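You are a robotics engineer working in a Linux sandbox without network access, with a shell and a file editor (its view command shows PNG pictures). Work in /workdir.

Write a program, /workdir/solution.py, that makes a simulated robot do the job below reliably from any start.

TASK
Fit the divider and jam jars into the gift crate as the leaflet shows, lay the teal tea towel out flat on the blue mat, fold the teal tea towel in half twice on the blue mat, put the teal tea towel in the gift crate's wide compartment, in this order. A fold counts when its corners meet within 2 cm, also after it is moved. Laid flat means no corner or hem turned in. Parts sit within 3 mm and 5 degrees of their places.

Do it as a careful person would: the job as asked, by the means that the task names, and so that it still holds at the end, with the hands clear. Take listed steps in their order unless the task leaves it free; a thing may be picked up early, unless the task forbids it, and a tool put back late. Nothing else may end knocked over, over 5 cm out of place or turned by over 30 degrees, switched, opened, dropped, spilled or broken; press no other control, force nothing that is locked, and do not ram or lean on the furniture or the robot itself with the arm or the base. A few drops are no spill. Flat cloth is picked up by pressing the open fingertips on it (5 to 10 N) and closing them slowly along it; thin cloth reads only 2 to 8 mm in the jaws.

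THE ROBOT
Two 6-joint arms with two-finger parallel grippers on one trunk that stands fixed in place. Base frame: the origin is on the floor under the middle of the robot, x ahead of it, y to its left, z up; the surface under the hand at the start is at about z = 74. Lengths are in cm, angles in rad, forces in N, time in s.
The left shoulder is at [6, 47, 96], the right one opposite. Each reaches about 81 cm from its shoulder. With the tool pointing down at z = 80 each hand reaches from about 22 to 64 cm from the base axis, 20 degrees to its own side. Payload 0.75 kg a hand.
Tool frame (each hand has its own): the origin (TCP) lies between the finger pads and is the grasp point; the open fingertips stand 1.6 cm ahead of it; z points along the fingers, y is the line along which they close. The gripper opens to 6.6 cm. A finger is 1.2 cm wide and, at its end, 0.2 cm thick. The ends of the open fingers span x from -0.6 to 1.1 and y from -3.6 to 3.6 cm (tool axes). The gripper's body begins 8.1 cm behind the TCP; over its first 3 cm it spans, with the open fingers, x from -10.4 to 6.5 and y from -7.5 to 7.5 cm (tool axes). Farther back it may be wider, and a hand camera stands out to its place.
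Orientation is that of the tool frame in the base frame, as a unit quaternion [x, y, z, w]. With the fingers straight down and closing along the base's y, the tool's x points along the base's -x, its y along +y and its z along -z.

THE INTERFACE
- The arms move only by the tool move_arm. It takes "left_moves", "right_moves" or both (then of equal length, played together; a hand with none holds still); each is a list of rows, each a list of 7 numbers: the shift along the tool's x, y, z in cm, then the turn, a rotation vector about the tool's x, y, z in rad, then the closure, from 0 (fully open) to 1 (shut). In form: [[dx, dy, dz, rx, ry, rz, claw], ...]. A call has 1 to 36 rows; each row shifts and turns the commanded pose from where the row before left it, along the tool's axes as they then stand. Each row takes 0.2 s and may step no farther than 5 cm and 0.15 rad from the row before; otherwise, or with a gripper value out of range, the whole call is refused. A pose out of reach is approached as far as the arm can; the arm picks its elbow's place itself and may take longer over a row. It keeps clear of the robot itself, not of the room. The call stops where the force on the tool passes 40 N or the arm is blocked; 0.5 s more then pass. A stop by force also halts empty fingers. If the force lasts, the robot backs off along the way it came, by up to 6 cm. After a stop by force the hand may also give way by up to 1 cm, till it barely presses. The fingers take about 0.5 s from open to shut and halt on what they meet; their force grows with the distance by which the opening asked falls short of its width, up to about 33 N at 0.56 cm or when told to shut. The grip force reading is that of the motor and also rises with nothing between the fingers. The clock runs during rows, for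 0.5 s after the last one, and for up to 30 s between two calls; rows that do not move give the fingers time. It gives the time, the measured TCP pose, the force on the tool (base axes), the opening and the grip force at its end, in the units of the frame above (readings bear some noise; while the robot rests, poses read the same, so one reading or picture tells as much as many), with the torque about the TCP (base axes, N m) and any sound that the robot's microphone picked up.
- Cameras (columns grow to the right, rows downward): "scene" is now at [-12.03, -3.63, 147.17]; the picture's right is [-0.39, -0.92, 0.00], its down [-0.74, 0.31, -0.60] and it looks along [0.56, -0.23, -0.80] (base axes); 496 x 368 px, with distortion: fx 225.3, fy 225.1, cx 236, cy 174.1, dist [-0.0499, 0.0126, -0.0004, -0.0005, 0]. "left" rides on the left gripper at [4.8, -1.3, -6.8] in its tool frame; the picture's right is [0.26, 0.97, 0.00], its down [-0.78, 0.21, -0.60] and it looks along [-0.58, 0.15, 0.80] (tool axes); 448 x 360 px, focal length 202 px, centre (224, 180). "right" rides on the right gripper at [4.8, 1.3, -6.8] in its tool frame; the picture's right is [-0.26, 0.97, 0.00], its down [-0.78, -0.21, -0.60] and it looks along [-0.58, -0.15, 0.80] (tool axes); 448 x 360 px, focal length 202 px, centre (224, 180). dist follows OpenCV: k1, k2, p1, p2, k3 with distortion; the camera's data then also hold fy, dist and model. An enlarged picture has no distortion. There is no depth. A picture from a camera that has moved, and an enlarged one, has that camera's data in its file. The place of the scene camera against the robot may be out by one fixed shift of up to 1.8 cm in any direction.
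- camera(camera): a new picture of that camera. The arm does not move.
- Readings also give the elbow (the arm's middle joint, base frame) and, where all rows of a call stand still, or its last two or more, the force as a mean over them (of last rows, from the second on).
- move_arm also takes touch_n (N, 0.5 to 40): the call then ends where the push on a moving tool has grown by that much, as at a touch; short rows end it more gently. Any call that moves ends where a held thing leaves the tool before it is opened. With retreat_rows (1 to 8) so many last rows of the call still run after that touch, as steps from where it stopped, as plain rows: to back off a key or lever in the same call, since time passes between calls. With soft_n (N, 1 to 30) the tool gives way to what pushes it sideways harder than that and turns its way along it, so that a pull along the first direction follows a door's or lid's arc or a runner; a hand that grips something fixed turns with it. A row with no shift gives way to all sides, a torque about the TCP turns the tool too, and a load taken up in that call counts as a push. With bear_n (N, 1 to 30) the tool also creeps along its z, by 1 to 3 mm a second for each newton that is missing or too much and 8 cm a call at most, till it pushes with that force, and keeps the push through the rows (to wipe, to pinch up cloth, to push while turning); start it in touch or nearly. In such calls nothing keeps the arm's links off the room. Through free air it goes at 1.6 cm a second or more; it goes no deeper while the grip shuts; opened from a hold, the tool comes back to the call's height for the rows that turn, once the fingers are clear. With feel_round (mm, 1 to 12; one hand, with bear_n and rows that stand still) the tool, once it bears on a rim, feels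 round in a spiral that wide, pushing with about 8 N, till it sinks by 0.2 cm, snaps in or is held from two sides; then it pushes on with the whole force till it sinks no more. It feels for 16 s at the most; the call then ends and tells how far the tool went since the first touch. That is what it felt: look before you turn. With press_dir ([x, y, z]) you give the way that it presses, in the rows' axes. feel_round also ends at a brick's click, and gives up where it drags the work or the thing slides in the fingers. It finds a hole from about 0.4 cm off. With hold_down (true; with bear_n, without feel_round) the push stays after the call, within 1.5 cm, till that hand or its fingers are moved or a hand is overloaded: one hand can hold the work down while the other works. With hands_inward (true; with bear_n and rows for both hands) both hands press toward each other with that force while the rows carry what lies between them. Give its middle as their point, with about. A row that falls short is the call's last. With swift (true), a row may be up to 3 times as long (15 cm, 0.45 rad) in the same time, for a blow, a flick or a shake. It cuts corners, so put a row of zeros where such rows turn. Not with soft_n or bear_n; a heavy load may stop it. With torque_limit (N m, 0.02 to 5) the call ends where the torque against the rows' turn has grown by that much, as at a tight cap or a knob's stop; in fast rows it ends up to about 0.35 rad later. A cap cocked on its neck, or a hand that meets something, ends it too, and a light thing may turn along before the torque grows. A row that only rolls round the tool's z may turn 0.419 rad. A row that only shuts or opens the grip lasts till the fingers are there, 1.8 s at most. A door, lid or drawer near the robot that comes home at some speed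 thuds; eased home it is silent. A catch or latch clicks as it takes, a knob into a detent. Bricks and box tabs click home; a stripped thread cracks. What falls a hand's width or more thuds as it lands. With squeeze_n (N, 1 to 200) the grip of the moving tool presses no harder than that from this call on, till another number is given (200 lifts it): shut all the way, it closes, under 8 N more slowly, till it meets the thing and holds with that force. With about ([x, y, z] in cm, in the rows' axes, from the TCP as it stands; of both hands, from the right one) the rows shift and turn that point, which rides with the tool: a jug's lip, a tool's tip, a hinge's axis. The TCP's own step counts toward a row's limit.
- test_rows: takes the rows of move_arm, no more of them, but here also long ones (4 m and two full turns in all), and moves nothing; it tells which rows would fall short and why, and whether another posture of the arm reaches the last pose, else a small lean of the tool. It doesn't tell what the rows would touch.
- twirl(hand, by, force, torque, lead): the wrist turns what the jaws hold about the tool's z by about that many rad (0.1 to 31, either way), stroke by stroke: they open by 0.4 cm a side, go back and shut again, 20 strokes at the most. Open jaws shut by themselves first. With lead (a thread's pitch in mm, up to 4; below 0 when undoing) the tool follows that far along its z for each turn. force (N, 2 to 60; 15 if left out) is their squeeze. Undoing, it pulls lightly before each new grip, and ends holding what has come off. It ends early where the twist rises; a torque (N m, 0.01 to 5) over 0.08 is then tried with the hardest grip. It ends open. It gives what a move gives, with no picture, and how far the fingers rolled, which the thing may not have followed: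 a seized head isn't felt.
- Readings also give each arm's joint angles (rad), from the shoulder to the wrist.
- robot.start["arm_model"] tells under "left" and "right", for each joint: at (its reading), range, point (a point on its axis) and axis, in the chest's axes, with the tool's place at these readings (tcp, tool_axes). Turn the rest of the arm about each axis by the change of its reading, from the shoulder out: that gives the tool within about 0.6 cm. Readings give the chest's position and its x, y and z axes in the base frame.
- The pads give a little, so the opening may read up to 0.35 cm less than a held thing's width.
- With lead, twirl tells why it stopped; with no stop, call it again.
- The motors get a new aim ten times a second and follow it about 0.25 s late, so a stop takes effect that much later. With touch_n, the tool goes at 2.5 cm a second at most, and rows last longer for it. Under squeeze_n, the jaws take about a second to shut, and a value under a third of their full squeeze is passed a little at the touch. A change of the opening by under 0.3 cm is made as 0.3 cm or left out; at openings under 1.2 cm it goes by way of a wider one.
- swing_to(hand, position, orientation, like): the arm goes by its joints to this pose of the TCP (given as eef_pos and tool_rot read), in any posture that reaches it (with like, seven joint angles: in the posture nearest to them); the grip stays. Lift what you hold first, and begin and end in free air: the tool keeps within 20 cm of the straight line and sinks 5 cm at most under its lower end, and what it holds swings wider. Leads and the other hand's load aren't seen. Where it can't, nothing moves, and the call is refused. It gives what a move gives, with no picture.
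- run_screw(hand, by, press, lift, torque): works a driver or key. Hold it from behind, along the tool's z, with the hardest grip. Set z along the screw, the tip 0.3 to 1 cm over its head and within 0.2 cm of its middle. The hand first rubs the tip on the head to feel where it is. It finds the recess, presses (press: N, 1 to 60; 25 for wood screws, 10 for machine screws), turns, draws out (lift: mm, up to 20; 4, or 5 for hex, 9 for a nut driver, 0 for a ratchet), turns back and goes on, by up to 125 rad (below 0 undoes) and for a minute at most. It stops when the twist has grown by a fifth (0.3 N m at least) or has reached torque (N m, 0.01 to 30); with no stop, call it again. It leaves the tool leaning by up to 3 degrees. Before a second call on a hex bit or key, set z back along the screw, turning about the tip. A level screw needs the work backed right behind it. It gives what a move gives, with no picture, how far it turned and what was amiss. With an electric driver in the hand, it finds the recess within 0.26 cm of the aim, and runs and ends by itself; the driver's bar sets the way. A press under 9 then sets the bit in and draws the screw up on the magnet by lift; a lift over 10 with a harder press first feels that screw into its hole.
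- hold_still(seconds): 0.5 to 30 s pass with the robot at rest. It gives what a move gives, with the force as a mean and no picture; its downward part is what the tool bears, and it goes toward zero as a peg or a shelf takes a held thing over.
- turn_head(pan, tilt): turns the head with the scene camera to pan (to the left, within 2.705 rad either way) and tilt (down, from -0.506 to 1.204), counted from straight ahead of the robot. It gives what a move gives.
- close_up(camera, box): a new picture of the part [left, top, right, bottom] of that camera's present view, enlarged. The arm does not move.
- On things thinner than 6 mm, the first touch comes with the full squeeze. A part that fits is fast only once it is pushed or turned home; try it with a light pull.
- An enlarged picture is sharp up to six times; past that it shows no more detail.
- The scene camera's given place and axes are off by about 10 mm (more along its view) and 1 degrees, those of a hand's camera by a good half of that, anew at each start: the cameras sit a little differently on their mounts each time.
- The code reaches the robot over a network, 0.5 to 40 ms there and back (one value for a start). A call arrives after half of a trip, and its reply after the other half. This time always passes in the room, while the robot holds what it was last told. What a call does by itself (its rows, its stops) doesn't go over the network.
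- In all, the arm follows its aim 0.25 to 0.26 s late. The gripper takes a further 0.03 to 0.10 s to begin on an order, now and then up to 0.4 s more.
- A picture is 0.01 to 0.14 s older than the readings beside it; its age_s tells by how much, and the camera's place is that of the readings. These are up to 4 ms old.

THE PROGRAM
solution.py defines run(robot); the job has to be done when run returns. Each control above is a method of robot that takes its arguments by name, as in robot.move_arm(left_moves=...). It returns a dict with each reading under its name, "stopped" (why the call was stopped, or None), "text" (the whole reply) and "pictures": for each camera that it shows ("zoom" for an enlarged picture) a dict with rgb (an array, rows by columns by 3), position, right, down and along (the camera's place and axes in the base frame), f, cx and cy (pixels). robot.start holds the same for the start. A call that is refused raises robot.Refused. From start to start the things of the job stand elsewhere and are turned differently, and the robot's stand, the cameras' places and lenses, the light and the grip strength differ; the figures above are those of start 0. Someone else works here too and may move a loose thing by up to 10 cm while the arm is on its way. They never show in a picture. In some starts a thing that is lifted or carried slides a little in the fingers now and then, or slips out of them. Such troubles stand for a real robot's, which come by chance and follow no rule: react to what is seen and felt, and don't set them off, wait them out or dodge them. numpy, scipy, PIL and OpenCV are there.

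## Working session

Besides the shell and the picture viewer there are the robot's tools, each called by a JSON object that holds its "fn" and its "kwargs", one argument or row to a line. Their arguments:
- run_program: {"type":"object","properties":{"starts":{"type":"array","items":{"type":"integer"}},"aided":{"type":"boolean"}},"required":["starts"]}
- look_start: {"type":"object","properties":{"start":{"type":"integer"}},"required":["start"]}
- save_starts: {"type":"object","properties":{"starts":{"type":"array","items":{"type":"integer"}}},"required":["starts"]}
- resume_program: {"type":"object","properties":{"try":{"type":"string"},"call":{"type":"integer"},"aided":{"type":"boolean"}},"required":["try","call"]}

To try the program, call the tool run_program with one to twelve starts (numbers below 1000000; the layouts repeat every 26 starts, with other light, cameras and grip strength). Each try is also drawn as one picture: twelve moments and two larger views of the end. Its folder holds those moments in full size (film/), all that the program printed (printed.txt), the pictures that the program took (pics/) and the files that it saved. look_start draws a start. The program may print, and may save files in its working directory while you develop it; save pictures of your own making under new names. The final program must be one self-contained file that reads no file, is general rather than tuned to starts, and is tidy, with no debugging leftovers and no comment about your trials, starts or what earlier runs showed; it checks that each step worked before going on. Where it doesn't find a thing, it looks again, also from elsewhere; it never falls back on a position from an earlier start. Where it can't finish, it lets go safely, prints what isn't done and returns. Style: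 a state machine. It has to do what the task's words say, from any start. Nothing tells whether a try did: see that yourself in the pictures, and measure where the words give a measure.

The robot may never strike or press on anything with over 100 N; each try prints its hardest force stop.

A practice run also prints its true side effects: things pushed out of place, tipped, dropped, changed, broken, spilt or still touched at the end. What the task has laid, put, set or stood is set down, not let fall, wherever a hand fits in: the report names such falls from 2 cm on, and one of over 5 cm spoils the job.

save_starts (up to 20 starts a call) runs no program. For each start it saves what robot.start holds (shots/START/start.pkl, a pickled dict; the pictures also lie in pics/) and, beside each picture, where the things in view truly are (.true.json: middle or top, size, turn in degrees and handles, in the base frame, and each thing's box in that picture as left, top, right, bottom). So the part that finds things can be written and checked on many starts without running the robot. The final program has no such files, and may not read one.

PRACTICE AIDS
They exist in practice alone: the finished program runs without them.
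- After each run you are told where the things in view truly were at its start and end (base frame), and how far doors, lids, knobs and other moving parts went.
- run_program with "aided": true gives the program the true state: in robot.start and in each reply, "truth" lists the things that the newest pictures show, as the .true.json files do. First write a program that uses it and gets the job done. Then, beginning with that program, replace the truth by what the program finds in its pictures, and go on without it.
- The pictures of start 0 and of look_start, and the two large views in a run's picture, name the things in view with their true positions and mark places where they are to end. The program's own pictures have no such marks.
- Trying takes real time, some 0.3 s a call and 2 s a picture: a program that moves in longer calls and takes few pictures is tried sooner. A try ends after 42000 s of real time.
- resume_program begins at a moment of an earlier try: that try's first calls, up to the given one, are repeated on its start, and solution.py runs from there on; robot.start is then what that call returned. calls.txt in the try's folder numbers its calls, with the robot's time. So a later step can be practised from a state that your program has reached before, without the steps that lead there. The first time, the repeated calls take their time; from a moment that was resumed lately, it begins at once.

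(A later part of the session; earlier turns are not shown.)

View /workdir/tmp/m.png

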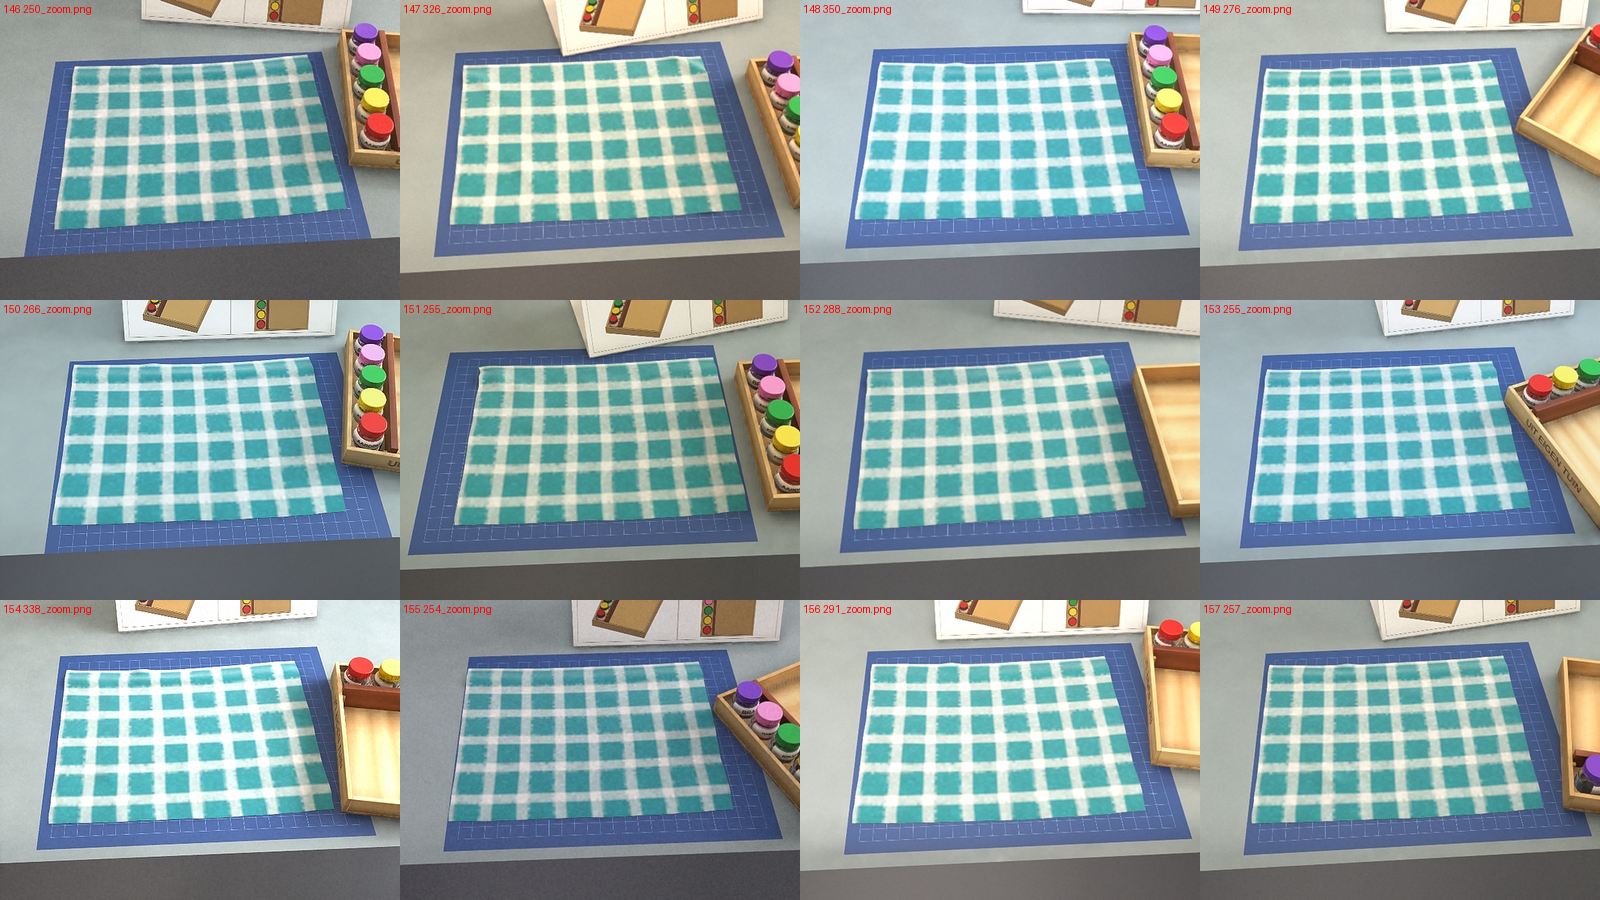

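View /workdir/runs/280_start88/pics/053_zoom.png

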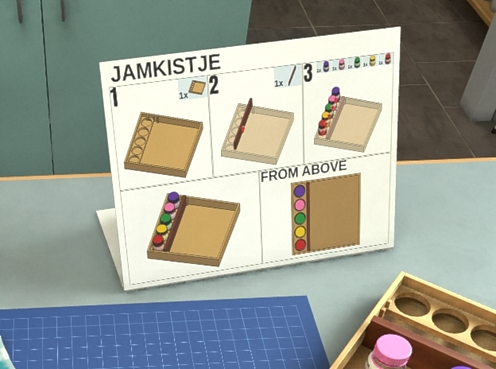

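{"fn": "run_program", "kwargs": {
  "starts": [158,159,160,161,162,163,164,165,166,167,168,169]
}}

```text
start 158: the program ran to its end; ended at 610 s after 353 calls; force stops 0; side effects: none; picture: runs/290_start158/film.png
truly, at the start (base frame, cm): crate divider middle [50.6, -40.5, 77.0], turned -5.0 degrees; strawberry jam jar middle [62.7, -37.0, 78.0], turned -5.0 degrees; quince jam jar middle [56.6, -32.2, 78.0], turned -5.0 degrees; gooseberry jam jar middle [62.0, -45.9, 78.0], turned -5.0 degrees; rhubarb jam jar middle [55.2, -49.7, 78.0], turned -5.0 degrees; blackberry jam jar middle [55.9, -40.9, 78.0], turned -5.0 degrees; teal tea towel middle [47.5, 28.4, 75.5], its own corners [[52.0, 10.7, 74.1], [66.6, 19.8, 74.1], [28.9, 34.3, 74.1], [33.5, 22.2, 74.1]], 37% lying open; blue mat top [45.0, 3.0, 74.0], turned -90.0 degrees; gift crate's wide compartment top [56.7, -41.0, 74.6], turned -5.0 degrees; gift crate middle [53.1, -40.7, 76.1], turned -5.0 degrees
truly, at the end (base frame, cm): crate divider middle [45.5, -40.1, 77.0], turned -5.0 degrees; strawberry jam jar middle [40.8, -50.3, 78.0], turned -5.0 degrees; quince jam jar middle [41.4, -45.1, 78.0], turned -5.0 degrees; gooseberry jam jar middle [42.0, -39.7, 78.0], turned -5.0 degrees; rhubarb jam jar middle [42.2, -34.5, 78.0], turned -5.0 degrees; blackberry jam jar middle [42.7, -29.2, 78.0], turned -5.0 degrees; teal tea towel middle [55.7, -41.4, 75.2], its own corners [[48.5, -51.6, 75.2], [48.4, -52.4, 74.9], [48.3, -52.4, 74.8], [48.1, -52.0, 74.7]], 25% lying open; blue mat top [45.0, 3.0, 74.0], turned -90.0 degrees; gift crate's wide compartment top [56.5, -40.9, 74.6], turned -5.0 degrees; gift crate middle [53.0, -40.6, 76.1], turned -5.0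 degrees
Done.

start 159: the program ran to its end; ended at 518 s after 298 calls; force stops 0; side effects: none; picture: runs/290_start159/film.png
truly, at the start (base frame, cm): crate divider middle [41.2, -50.1, 77.0], turned 91.0 degrees; strawberry jam jar middle [36.6, -38.4, 78.0], turned 91.0 degrees; quince jam jar middle [32.4, -44.9, 78.0], turned 91.0 degrees; gooseberry jam jar middle [45.6, -38.2, 78.0], turned 91.0 degrees; rhubarb jam jar middle [50.0, -44.7, 78.0], turned 91.0 degrees; blackberry jam jar middle [41.2, -44.8, 78.0], turned 91.0 degrees; teal tea towel middle [44.6, 17.2, 75.5], its own corners [[54.7, 1.9, 74.1], [65.5, 15.2, 74.1], [25.1, 16.7, 74.1], [33.4, 6.8, 74.1]], 37% lying open; blue mat top [45.0, -7.0, 74.0], turned -90.0 degrees; gift crate's wide compartment top [41.1, -44.0, 74.6], turned 91.0 degrees; gift crate middle [41.2, -47.6, 76.1], turned 91.0 degrees
truly, at the end (base frame, cm): crate divider middle [40.9, -55.5, 77.0], turned 90.0 degrees; strawberry jam jar middle [51.7, -59.1, 78.0], turned 90.0 degrees; quince jam jar middle [46.3, -59.1, 78.0], turned 90.0 degrees; gooseberry jam jar middle [41.0, -59.0, 78.0], turned 91.0 degrees; rhubarb jam jar middle [35.8, -59.0, 78.0], turned 90.0 degrees; blackberry jam jar middle [30.5, -59.2, 78.0], turned 90.0 degrees; teal tea towel middle [40.1, -44.9, 75.2], its own corners [[51.5, -50.5, 75.2], [51.5, -50.6, 75.0], [52.2, -50.5, 74.8], [52.0, -51.2, 74.7]], 24% lying open; blue mat top [45.0, -7.0, 74.0], turned -90.0 degrees; gift crate's wide compartment top [40.9, -44.3, 74.6], turned 90.0 degrees; gift crate middle [40.9, -47.9, 76.1], turned 90.0 degrees
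Done.

start 160: the program ran to its end; ended at 801 s after 436 calls; force stops 0; side effects: none; picture: runs/290_start160/film.png
truly, at the start (base frame, cm): crate divider middle [43.0, -48.0, 77.0], turned -90.0 degrees; strawberry jam jar middle [47.5, -59.8, 78.0], turned -90.0 degrees; quince jam jar middle [51.8, -53.3, 78.0], turned -90.0 degrees; gooseberry jam jar middle [38.5, -59.8, 78.0], turned -90.0 degrees; rhubarb jam jar middle [34.2, -53.3, 78.0], turned -90.0 degrees; blackberry jam jar middle [43.0, -53.3, 78.0], turned -90.0 degrees; teal tea towel middle [46.3, 22.7, 75.5], its own corners [[56.2, 7.4, 74.1], [67.2, 20.7, 74.1], [26.8, 22.4, 74.1], [35.0, 12.3, 74.1]], 37% lying open; blue mat top [45.0, -7.0, 74.0], turned -90.0 degrees; gift crate's wide compartment top [43.0, -54.1, 74.6], turned -90.0 degrees; gift crate middle [43.0, -50.5, 76.1], turned -90.0 degrees
truly, at the end (base frame, cm): crate divider middle [42.8, -42.6, 77.0], turned -90.0 degrees; strawberry jam jar middle [32.1, -38.9, 78.0], turned -90.0 degrees; quince jam jar middle [37.6, -38.9, 78.0], turned -90.0 degrees; gooseberry jam jar middle [42.9, -39.0, 78.0], turned -89.0 degrees; rhubarb jam jar middle [48.2, -38.9, 78.0], turned -89.0 degrees; blackberry jam jar middle [53.6, -38.8, 78.0], turned -90.0 degrees; teal tea towel middle [43.0, -53.1, 75.2], its own corners [[31.9, -47.0, 75.1], [31.2, -47.1, 74.9], [30.9, -47.6, 74.7], [31.4, -47.0, 74.7]], 24% lying open; blue mat top [45.0, -7.0, 74.0], turned -90.0 degrees; gift crate's wide compartment top [42.9, -53.7, 74.6], turned -90.0 degrees; gift crate middle [42.9, -50.2, 76.1], turned -90.0 degrees
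put_away: the towel is not in the fingers
put_away: the towel is not in the fingers
put_away: the towel is not in the fingers
Done.

start 161: the program ran to its end; ended at 549 s after 311 calls; force stops 0; side effects: none; picture: runs/290_start161/film.png
truly, at the start (base frame, cm): crate divider middle [48.3, -49.6, 77.0], turned -99.0 degrees; strawberry jam jar middle [50.9, -62.0, 78.0], turned -99.0 degrees; quince jam jar middle [56.1, -56.3, 78.0], turned -99.0 degrees; gooseberry jam jar middle [42.0, -60.6, 78.0], turned -99.0 degrees; rhubarb jam jar middle [38.8, -53.5, 78.0], turned -99.0 degrees; blackberry jam jar middle [47.5, -54.9, 78.0], turned -99.0 degrees; teal tea towel middle [44.6, 22.6, 75.5], its own corners [[52.3, 6.1, 74.1], [65.0, 17.6, 74.1], [25.3, 25.0, 74.1], [32.0, 13.9, 74.1]], 37% lying open; blue mat top [45.0, -7.0, 74.0], turned -90.0 degrees; gift crate's wide compartment top [47.3, -55.6, 74.6], turned -99.0 degrees
truly, at the end (base frame, cm): crate divider middle [49.3, -44.2, 77.0], turned -100.0 degrees; strawberry jam jar middle [39.6, -39.1, 78.0], turned -99.0 degrees; quince jam jar middle [44.7, -40.0, 78.0], turned -100.0 degrees; gooseberry jam jar middle [50.1, -40.7, 78.0], turned -99.0 degrees; rhubarb jam jar middle [55.3, -41.5, 78.0], turned -99.0 degrees; blackberry jam jar middle [60.6, -42.4, 78.0], turned -100.0 degrees; teal tea towel middle [48.3, -54.7, 75.2], its own corners [[38.6, -46.1, 75.1], [38.4, -46.1, 74.9], [38.5, -45.0, 74.7], [40.7, -43.9, 74.7]], 26% lying open; blue mat top [45.0, -7.0, 74.0], turned -90.0 degrees; gift crate's wide compartment top [47.6, -55.3, 74.6], turned -100.0 degrees; gift crate middle [48.1, -51.7, 76.1], turned -100.0 degrees
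put_away: the towel is not in the fingers
Done.

start 162: the program ran to its end; ended at 500 s after 295 calls; force stops 0; side effects: none; picture: runs/290_start162/film.png
truly, at the start (base frame, cm): crate divider middle [43.1, -50.1, 77.0], turned 58.0 degrees; strawberry jam jar middle [45.6, -37.7, 78.0], turned 58.0 degrees; quince jam jar middle [38.5, -40.9, 78.0], turned 58.0 degrees; gooseberry jam jar middle [53.2, -42.6, 78.0], turned 58.0 degrees; rhubarb jam jar middle [53.3, -50.4, 78.0], turned 58.0 degrees; blackberry jam jar middle [45.9, -45.6, 78.0], turned 58.0 degrees; teal tea towel middle [46.9, 21.2, 75.5], its own corners [[56.6, 5.7, 74.1], [67.7, 18.8, 74.1], [27.4, 21.1, 74.1], [35.4, 11.0, 74.1]], 37% lying open; blue mat top [45.0, -7.0, 74.0], turned -90.0 degrees; gift crate's wide compartment top [46.3, -45.0, 74.6], turned 58.0 degrees; gift crate middle [44.4, -48.0, 76.1], turned 58.0 degrees
truly, at the end (base frame, cm): crate divider middle [40.5, -54.6, 77.0], turned 58.0 degrees; strawberry jam jar middle [47.6, -63.2, 78.0], turned 58.0 degrees; quince jam jar middle [43.1, -60.4, 78.0], turned 57.0 degrees; gooseberry jam jar middle [38.5, -57.5, 78.0], turned 58.0 degrees; rhubarb jam jar middle [34.1, -54.7, 78.0], turned 63.0 degrees; blackberry jam jar middle [29.5, -52.0, 78.0], turned 57.0 degrees; teal tea towel middle [45.4, -46.2, 75.4], its own corners [[51.2, -57.5, 75.1], [51.6, -57.6, 75.0], [51.6, -57.6, 74.8], [51.4, -57.4, 74.7]], 24% lying open; blue mat top [45.0, -7.0, 74.0], turned -90.0 degrees; gift crate's wide compartment top [46.3, -45.1, 74.6], turned 58.0 degrees; gift crate middle [44.4, -48.2, 76.1], turned 58.0 degrees
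Done.

start 163: the program ran to its end; ended at 551 s after 315 calls; force stops 0; side effects: none; picture: runs/290_start163/film.png
truly, at the start (base frame, cm): crate divider middle [53.8, -39.8, 77.0], turned -86.0 degrees; strawberry jam jar middle [59.1, -51.3, 78.0], turned -86.0 degrees; quince jam jar middle [63.0, -44.5, 78.0], turned -86.0 degrees; gooseberry jam jar middle [50.2, -51.9, 78.0], turned -86.0 degrees; rhubarb jam jar middle [45.4, -45.7, 78.0], turned -86.0 degrees; blackberry jam jar middle [54.2, -45.1, 78.0], turned -86.0 degrees; teal tea towel middle [40.3, 27.7, 75.4], its own corners [[51.6, 13.1, 74.1], [61.3, 27.3, 74.1], [20.9, 25.6, 74.1], [29.0, 16.1, 74.1]], 37% lying open; blue mat top [45.0, 3.0, 74.0], turned -90.0 degrees; gift crate's wide compartment top [54.2, -45.9, 74.6], turned -86.0 degrees; gift crate middle [54.0, -42.3, 76.1], turned -86.0 degrees
truly, at the end (base frame, cm): crate divider middle [53.4, -34.7, 77.0], turned -86.0 degrees; strawberry jam jar middle [42.8, -31.9, 78.0], turned -86.0 degrees; quince jam jar middle [47.9, -31.5, 78.0], turned -83.0 degrees; gooseberry jam jar middle [53.3, -31.1, 78.0], turned -86.0 degrees; rhubarb jam jar middle [58.6, -30.5, 78.0], turned -86.0 degrees; blackberry jam jar middle [63.9, -30.3, 78.0], turned -86.0 degrees; teal tea towel middle [55.1, -45.6, 75.1], its own corners [[43.4, -40.1, 75.2], [43.3, -39.8, 75.0], [43.0, -39.7, 74.8], [43.2, -39.0, 74.7]], 26% lying open; blue mat top [45.0, 3.0, 74.0], turned -90.0 degrees; gift crate's wide compartment top [54.3, -45.7, 74.6], turned -86.0 degrees; gift crate middle [54.0, -42.2, 76.1], turned -86.0 degrees
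Done.

start 164: the program ran to its end; ended at 638 s after 347 calls; force stops 0; side effects: none; picture: runs/290_start164/film.png
truly, at the start (base frame, cm): crate divider middle [49.7, -43.9, 77.0], turned -175.0 degrees; strawberry jam jar middle [38.3, -49.3, 78.0], turned -175.0 degrees; quince jam jar middle [45.1, -53.1, 78.0], turned -175.0 degrees; gooseberry jam jar middle [37.6, -40.4, 78.0], turned -175.0 degrees; rhubarb jam jar middle [43.7, -35.6, 78.0], turned -175.0 degrees; blackberry jam jar middle [44.4, -44.3, 78.0], turned -175.0 degrees; teal tea towel middle [45.0, 18.0, 75.5], its own corners [[56.9, 4.2, 74.1], [66.0, 18.7, 74.1], [25.8, 15.1, 74.1], [35.2, 6.3, 74.1]], 37% lying open; blue mat top [45.0, -7.0, 74.0], turned -90.0 degrees; gift crate's wide compartment top [43.6, -44.4, 74.6], turned -175.0 degrees; gift crate middle [47.2, -44.1, 76.1], turned -175.0 degrees
truly, at the end (base frame, cm): crate divider middle [55.2, -43.7, 77.0], turned -176.0 degrees; strawberry jam jar middle [58.0, -33.1, 78.0], turned -174.0 degrees; quince jam jar middle [58.3, -38.3, 78.0], turned -173.0 degrees; gooseberry jam jar middle [58.8, -43.6, 78.0], turned -176.0 degrees; rhubarb jam jar middle [59.2, -48.9, 78.0], turned -177.0 degrees; blackberry jam jar middle [59.6, -54.1, 78.0], turned -176.0 degrees; teal tea towel middle [44.0, -44.9, 74.9], its own corners [[38.1, -56.4, 75.1], [38.4, -57.2, 74.9], [38.7, -57.1, 74.8], [38.3, -57.0, 74.7]], 26% lying open; blue mat top [45.0, -7.0, 74.0], turned -90.0 degrees; gift crate's wide compartment top [44.0, -44.7, 74.6], turned -176.0 degrees; gift crate middle [47.6, -44.4, 76.1], turned -176.0 degrees
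put_away: the towel is not in the fingers
Done.

start 165: the program ran to its end; ended at 595 s after 357 calls; force stops 0; side effects: none; picture: runs/290_start165/film.png
truly, at the start (base frame, cm): crate divider middle [49.2, -46.9, 77.0], turned 24.0 degrees; strawberry jam jar middle [58.2, -38.0, 78.0], turned 24.0 degrees; quince jam jar middle [50.5, -36.7, 78.0], turned 24.0 degrees; gooseberry jam jar middle [61.8, -46.2, 78.0], turned 24.0 degrees; rhubarb jam jar middle [57.6, -52.8, 78.0], turned 24.0 degrees; blackberry jam jar middle [54.1, -44.8, 78.0], turned 24.0 degrees; teal tea towel middle [41.4, 19.9, 75.4], its own corners [[53.7, 6.3, 74.1], [62.3, 21.1, 74.1], [22.2, 16.3, 74.1], [31.5, 7.5, 74.1]], 37% lying open; blue mat top [45.0, -7.0, 74.0], turned -90.0 degrees; gift crate's wide compartment top [54.8, -44.5, 74.6], turned 24.0 degrees; gift crate middle [51.5, -45.9, 76.1], turned 24.0 degrees
truly, at the end (base frame, cm): crate divider middle [44.6, -49.2, 77.0], turned 24.0 degrees; strawberry jam jar middle [45.5, -60.2, 78.0], turned 24.0 degrees; quince jam jar middle [43.3, -55.4, 78.0], turned 24.0 degrees; gooseberry jam jar middle [41.2, -50.5, 78.0], turned 24.0 degrees; rhubarb jam jar middle [39.1, -45.6, 78.0], turned 30.0 degrees; blackberry jam jar middle [37.1, -41.0, 78.0], turned 25.0 degrees; teal tea towel middle [54.6, -45.2, 75.1], its own corners [[52.8, -58.1, 75.2], [52.8, -58.2, 75.0], [52.7, -58.0, 74.9], [52.3, -58.2, 74.7]], 26% lying open; blue mat top [45.0, -7.0, 74.0], turned -90.0 degrees; gift crate's wide compartment top [54.7, -44.6, 74.6], turned 24.0 degrees; gift crate middle [51.4, -46.0, 76.1], turned 24.0 degrees
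place_divider: a part slipped out of the fingers
place_jars: a part slipped out of the fingers
Done.

start 166: the program ran to its end; ended at 520 s after 295 calls; force stops 0; side effects: none; picture: runs/290_start166/film.png
truly, at the start (base frame, cm): crate divider middle [47.2, -48.4, 77.0], turned 140.0 degrees; strawberry jam jar middle [35.3, -44.3, 78.0], turned 140.0 degrees; quince jam jar middle [37.5, -51.7, 78.0], turned 140.0 degrees; gooseberry jam jar middle [41.1, -37.4, 78.0], turned 140.0 degrees; rhubarb jam jar middle [48.8, -38.3, 78.0], turned 140.0 degrees; blackberry jam jar middle [43.2, -45.0, 78.0], turned 140.0 degrees; teal tea towel middle [44.0, 22.9, 75.5], its own corners [[47.5, 5.0, 74.1], [62.6, 13.2, 74.1], [25.8, 29.9, 74.1], [29.7, 17.5, 74.1]], 37% lying open; blue mat top [45.0, -7.0, 74.0], turned -90.0 degrees; gift crate's wide compartment top [42.6, -44.5, 74.6], turned 140.0 degrees; gift crate middle [45.3, -46.8, 76.1], turned 140.0 degrees
truly, at the end (base frame, cm): crate divider middle [51.5, -52.1, 77.0], turned 140.0 degrees; strawberry jam jar middle [61.1, -46.4, 78.0], turned 140.0 degrees; quince jam jar middle [57.5, -50.5, 78.0], turned 140.0 degrees; gooseberry jam jar middle [54.2, -54.4, 78.0], turned 139.0 degrees; rhubarb jam jar middle [50.7, -58.6, 78.0], turned 140.0 degrees; blackberry jam jar middle [47.3, -62.4, 78.0], turned 140.0 degrees; teal tea towel middle [42.9, -44.4, 75.2], its own corners [[31.4, -49.8, 75.2], [31.1, -50.1, 75.0], [30.8, -50.1, 74.8], [30.4, -49.6, 74.7]], 24% lying open; blue mat top [45.0, -7.0, 74.0], turned -90.0 degrees; gift crate's wide compartment top [42.9, -44.9, 74.6], turned 140.0 degrees; gift crate middle [45.6, -47.2, 76.1],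 turned 140.0 degrees
Done.

start 167: the program ran to its end; ended at 523 s after 315 calls; force stops 0; side effects: none; picture: runs/290_start167/film.png
truly, at the start (base frame, cm): crate divider middle [51.4, -51.7, 77.0], turned 135.0 degrees; strawberry jam jar middle [39.8, -46.5, 78.0], turned 135.0 degrees; quince jam jar middle [41.4, -54.1, 78.0], turned 135.0 degrees; gooseberry jam jar middle [46.2, -40.1, 78.0], turned 135.0 degrees; rhubarb jam jar middle [53.8, -41.7, 78.0], turned 135.0 degrees; blackberry jam jar middle [47.6, -47.9, 78.0], turned 135.0 degrees; teal tea towel middle [46.0, 20.6, 75.5], its own corners [[58.5, 7.4, 74.1], [66.9, 22.3, 74.1], [26.9, 16.9, 74.1], [36.7, 8.5, 74.1]], 37% lying open; blue mat top [45.0, -7.0, 74.0], turned -90.0 degrees; gift crate's wide compartment top [47.1, -47.4, 74.6], turned 135.0 degrees; gift crate middle [49.6, -49.9, 76.1], turned 135.0 degrees
truly, at the end (base frame, cm): crate divider middle [55.3, -55.4, 77.0], turned 135.0 degrees; strawberry jam jar middle [65.3, -50.4, 78.0], turned 135.0 degrees; quince jam jar middle [61.5, -54.1, 78.0], turned 135.0 degrees; gooseberry jam jar middle [57.7, -58.1, 78.0], turned 135.0 degrees; rhubarb jam jar middle [53.9, -61.6, 78.0], turned 135.0 degrees; blackberry jam jar middle [50.1, -65.4, 78.0], turned 135.0 degrees; teal tea towel middle [46.5, -47.1, 75.5], its own corners [[34.3, -49.5, 75.2], [33.9, -50.4, 75.0], [34.1, -50.2, 74.8], [34.4, -49.7, 74.7]], 22% lying open; blue mat top [45.0, -7.0, 74.0], turned -90.0 degrees; gift crate's wide compartment top [47.3, -47.6, 74.6], turned 135.0 degrees; gift crate middle [49.8, -50.1, 76.1], turned 135.0 degrees
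Done.

start 168: the program ran to its end; ended at 504 s after 296 calls; force stops 0; side effects: none; picture: runs/290_start168/film.png
truly, at the start (base frame, cm): crate divider middle [45.8, -45.3, 77.0], turned -103.0 degrees; strawberry jam jar middle [47.7, -57.8, 78.0], turned -103.0 degrees; quince jam jar middle [53.3, -52.4, 78.0], turned -103.0 degrees; gooseberry jam jar middle [38.9, -55.8, 78.0], turned -103.0 degrees; rhubarb jam jar middle [36.1, -48.5, 78.0], turned -103.0 degrees; blackberry jam jar middle [44.7, -50.4, 78.0], turned -103.0 degrees; teal tea towel middle [48.3, 22.9, 75.5], its own corners [[52.8, 5.2, 74.1], [67.4, 14.2, 74.1], [29.7, 28.8, 74.1], [34.4, 16.7, 74.1]], 37% lying open; blue mat top [45.0, -7.0, 74.0], turned -90.0 degrees; gift crate's wide compartment top [44.5, -51.2, 74.6], turned -103.0 degrees; gift crate middle [45.3, -47.7, 76.1], turned -103.0 degrees
truly, at the end (base frame, cm): crate divider middle [47.0, -40.2, 77.0], turned -103.0 degrees; strawberry jam jar middle [37.6, -34.4, 78.0], turned -102.0 degrees; quince jam jar middle [42.8, -35.5, 78.0], turned -103.0 degrees; gooseberry jam jar middle [47.9, -36.7, 78.0], turned -102.0 degrees; rhubarb jam jar middle [53.1, -37.8, 78.0], turned -103.0 degrees; blackberry jam jar middle [58.3, -39.1, 78.0], turned -103.0 degrees; teal tea towel middle [44.4, -52.1, 75.4], its own corners [[53.7, -61.0, 75.1], [53.9, -61.0, 74.9], [53.7, -60.9, 74.8], [53.3, -61.1, 74.7]], 24% lying open; blue mat top [45.0, -7.0, 74.0], turned -90.0 degrees; gift crate's wide compartment top [44.6, -51.0, 74.6], turned -103.0 degrees; gift crate middle [45.4, -47.6, 76.1], turned -103.0 degrees
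Done.

start 169: the program ran to its end; ended at 631 s after 377 calls; force stops 0; side effects: none; picture: runs/290_start169/film.png
truly, at the start (base frame, cm): crate divider middle [54.7, -46.2, 77.0], turned -107.0 degrees; strawberry jam jar middle [55.6, -58.8, 78.0], turned -107.0 degrees; quince jam jar middle [61.6, -53.9, 78.0], turned -107.0 degrees; gooseberry jam jar middle [47.0, -56.2, 78.0], turned -107.0 degrees; rhubarb jam jar middle [44.8, -48.7, 78.0], turned -107.0 degrees; blackberry jam jar middle [53.2, -51.3, 78.0], turned -107.0 degrees; teal tea towel middle [46.6, 18.7, 75.5], its own corners [[54.0, 2.1, 74.1], [66.9, 13.4, 74.1], [27.3, 21.6, 74.1], [33.4, 10.0, 74.1]], 37% lying open; blue mat top [45.0, -7.0, 74.0], turned -90.0 degrees; gift crate's wide compartment top [53.0, -52.0, 74.6], turned -107.0 degrees; gift crate middle [54.0, -48.6, 76.1], turned -107.0 degrees
truly, at the end (base frame, cm): crate divider middle [56.4, -41.2, 77.0], turned -107.0 degrees; strawberry jam jar middle [47.1, -34.7, 78.0], turned -107.0 degrees; quince jam jar middle [52.2, -36.2, 78.0], turned -107.0 degrees; gooseberry jam jar middle [57.4, -37.6, 78.0], turned -103.0 degrees; rhubarb jam jar middle [62.5, -39.4, 78.0], turned -107.0 degrees; blackberry jam jar middle [67.6, -40.8, 78.0], turned -105.0 degrees; teal tea towel middle [54.5, -53.5, 75.5], its own corners [[62.2, -63.0, 75.2], [63.1, -63.2, 75.0], [63.1, -63.0, 74.9], [63.2, -63.0, 74.7]], 23% lying open; blue mat top [45.0, -7.0, 74.0], turned -90.0 degrees; gift crate's wide compartment top [53.1, -51.8, 74.6], turned -107.0 degrees; gift crate middle [54.1, -48.4, 76.1], turned -107.0 degrees
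place_jars: the green jar does not go into its pocket
Done.
```

```bash
cd /workdir && md5sum solution.py tmp/solution_289.py && wc -l solution.py && ls runs | tail -15 && sed -n 1,60p dev/judge.py
```

```text
2158aa4fe34f5f7f6e1d3618d0a4df46  solution.py
2158aa4fe34f5f7f6e1d3618d0a4df46  tmp/solution_289.py
2427 solution.py
289_start155
289_start156
289_start157
290_start158
290_start159
290_start160
290_start161
290_start162
290_start163
290_start164
290_start165
290_start166
290_start167
290_start168
290_start169
import numpy as np, itertools
def judge(n,crate,yaw,div,jars,cor):
    a=np.radians(yaw); best=None
    for da in np.radians(np.linspace(-.5,.5,11)):
        R=np.array([[np.cos(a+da),-np.sin(a+da)],[np.sin(a+da),np.cos(a+da)]])
        L=(np.array([div]+jars)-crate)@R
        e=np.linalg.norm(L-np.array([[-7.6,0]]+[[-11.15,5.3*k] for k in range(-2,3)]),axis=1)
        if best is None or (e**2).sum()<(best**2).sum(): best=e
    print(n,'divider %.2f jars'%best[0],best[1:].round(2),'corners %.2f'%max(np.linalg.norm(np.subtract(p,q)) for p,q in itertools.combinations(cor,2)))
```

```bash
cd /workdir && ls runs/290_start161 && cat runs/290_start161/printed.txt && tail -60 runs/290_start161/calls.txt | cut -c1-200 && ls runs/290_start161/pics | tail -40
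```

```text
calls.txt
film
film.png
pics
printed.txt
solution.py
put_away: the towel is not in the fingers
Done.
252 414.1 s move_arm
253 414.9 s swing_to
254 419.9 s move_arm
255 419.9 s close_up
256 420.1 s close_up
257 421.0 s move_arm
258 421.0 s close_up
259 421.0 s close_up
260 425.6 s move_arm
261 425.7 s close_up
262 426.6 s move_arm
263 430.3 s move_arm
264 431.1 s swing_to
265 435.9 s move_arm
266 440.3 s move_arm
267 441.6 s move_arm
268 443.7 s move_arm
269 448.0 s move_arm
270 450.0 s move_arm
271 454.3 s move_arm
272 457.6 s move_arm
273 458.3 s swing_to
274 463.7 s move_arm
275 468.8 s move_arm
276 468.8 s close_up
277 469.0 s close_up
278 469.9 s move_arm
279 469.9 s close_up
280 469.9 s close_up
281 474.8 s move_arm
282 474.8 s close_up
283 476.0 s move_arm
284 479.7 s move_arm
285 480.4 s swing_to
286 484.8 s move_arm
287 489.2 s move_arm
288 490.3 s move_arm
289 492.4 s move_arm
290 496.8 s move_arm
291 498.7 s move_arm
292 502.0 s move_arm
293 502.8 s swing_to
294 507.9 s move_arm
295 512.2 s move_arm
296 512.2 s close_up
297 520.0 s move_arm
298 526.4 s move_arm
299 528.4 s hold_still
300 535.9 s move_arm
301 537.5 s move_arm
302 540.2 s move_arm
303 543.5 s move_arm
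304 544.4 s move_arm
305 544.4 s close_up
306 544.5 s close_up
307 544.8 s close_up
308 546.2 s move_arm
309 546.2 s camera
310 548.1 s move_arm
311 549.1 s move_arm
274_zoom.json
274_zoom.png
280_zoom.json
280_zoom.png
285_zoom.json
285_zoom.png
286_zoom.json
286_zoom.png
288_zoom.json
288_zoom.png
294_zoom.json
294_zoom.png
295_zoom.json
295_zoom.png
297_zoom.json
297_zoom.png
298_zoom.json
298_zoom.png
300_zoom.json
300_zoom.png
317_zoom.json
317_zoom.png
318_zoom.json
318_zoom.png
320_zoom.json
320_zoom.png
321_zoom.json
321_zoom.png
323_zoom.json
323_zoom.png
338_zoom.json
338_zoom.png
348_zoom.json
348_zoom.png
349_zoom.json
349_zoom.png
350_zoom.json
350_zoom.png
352_right.json
352_right.png
```

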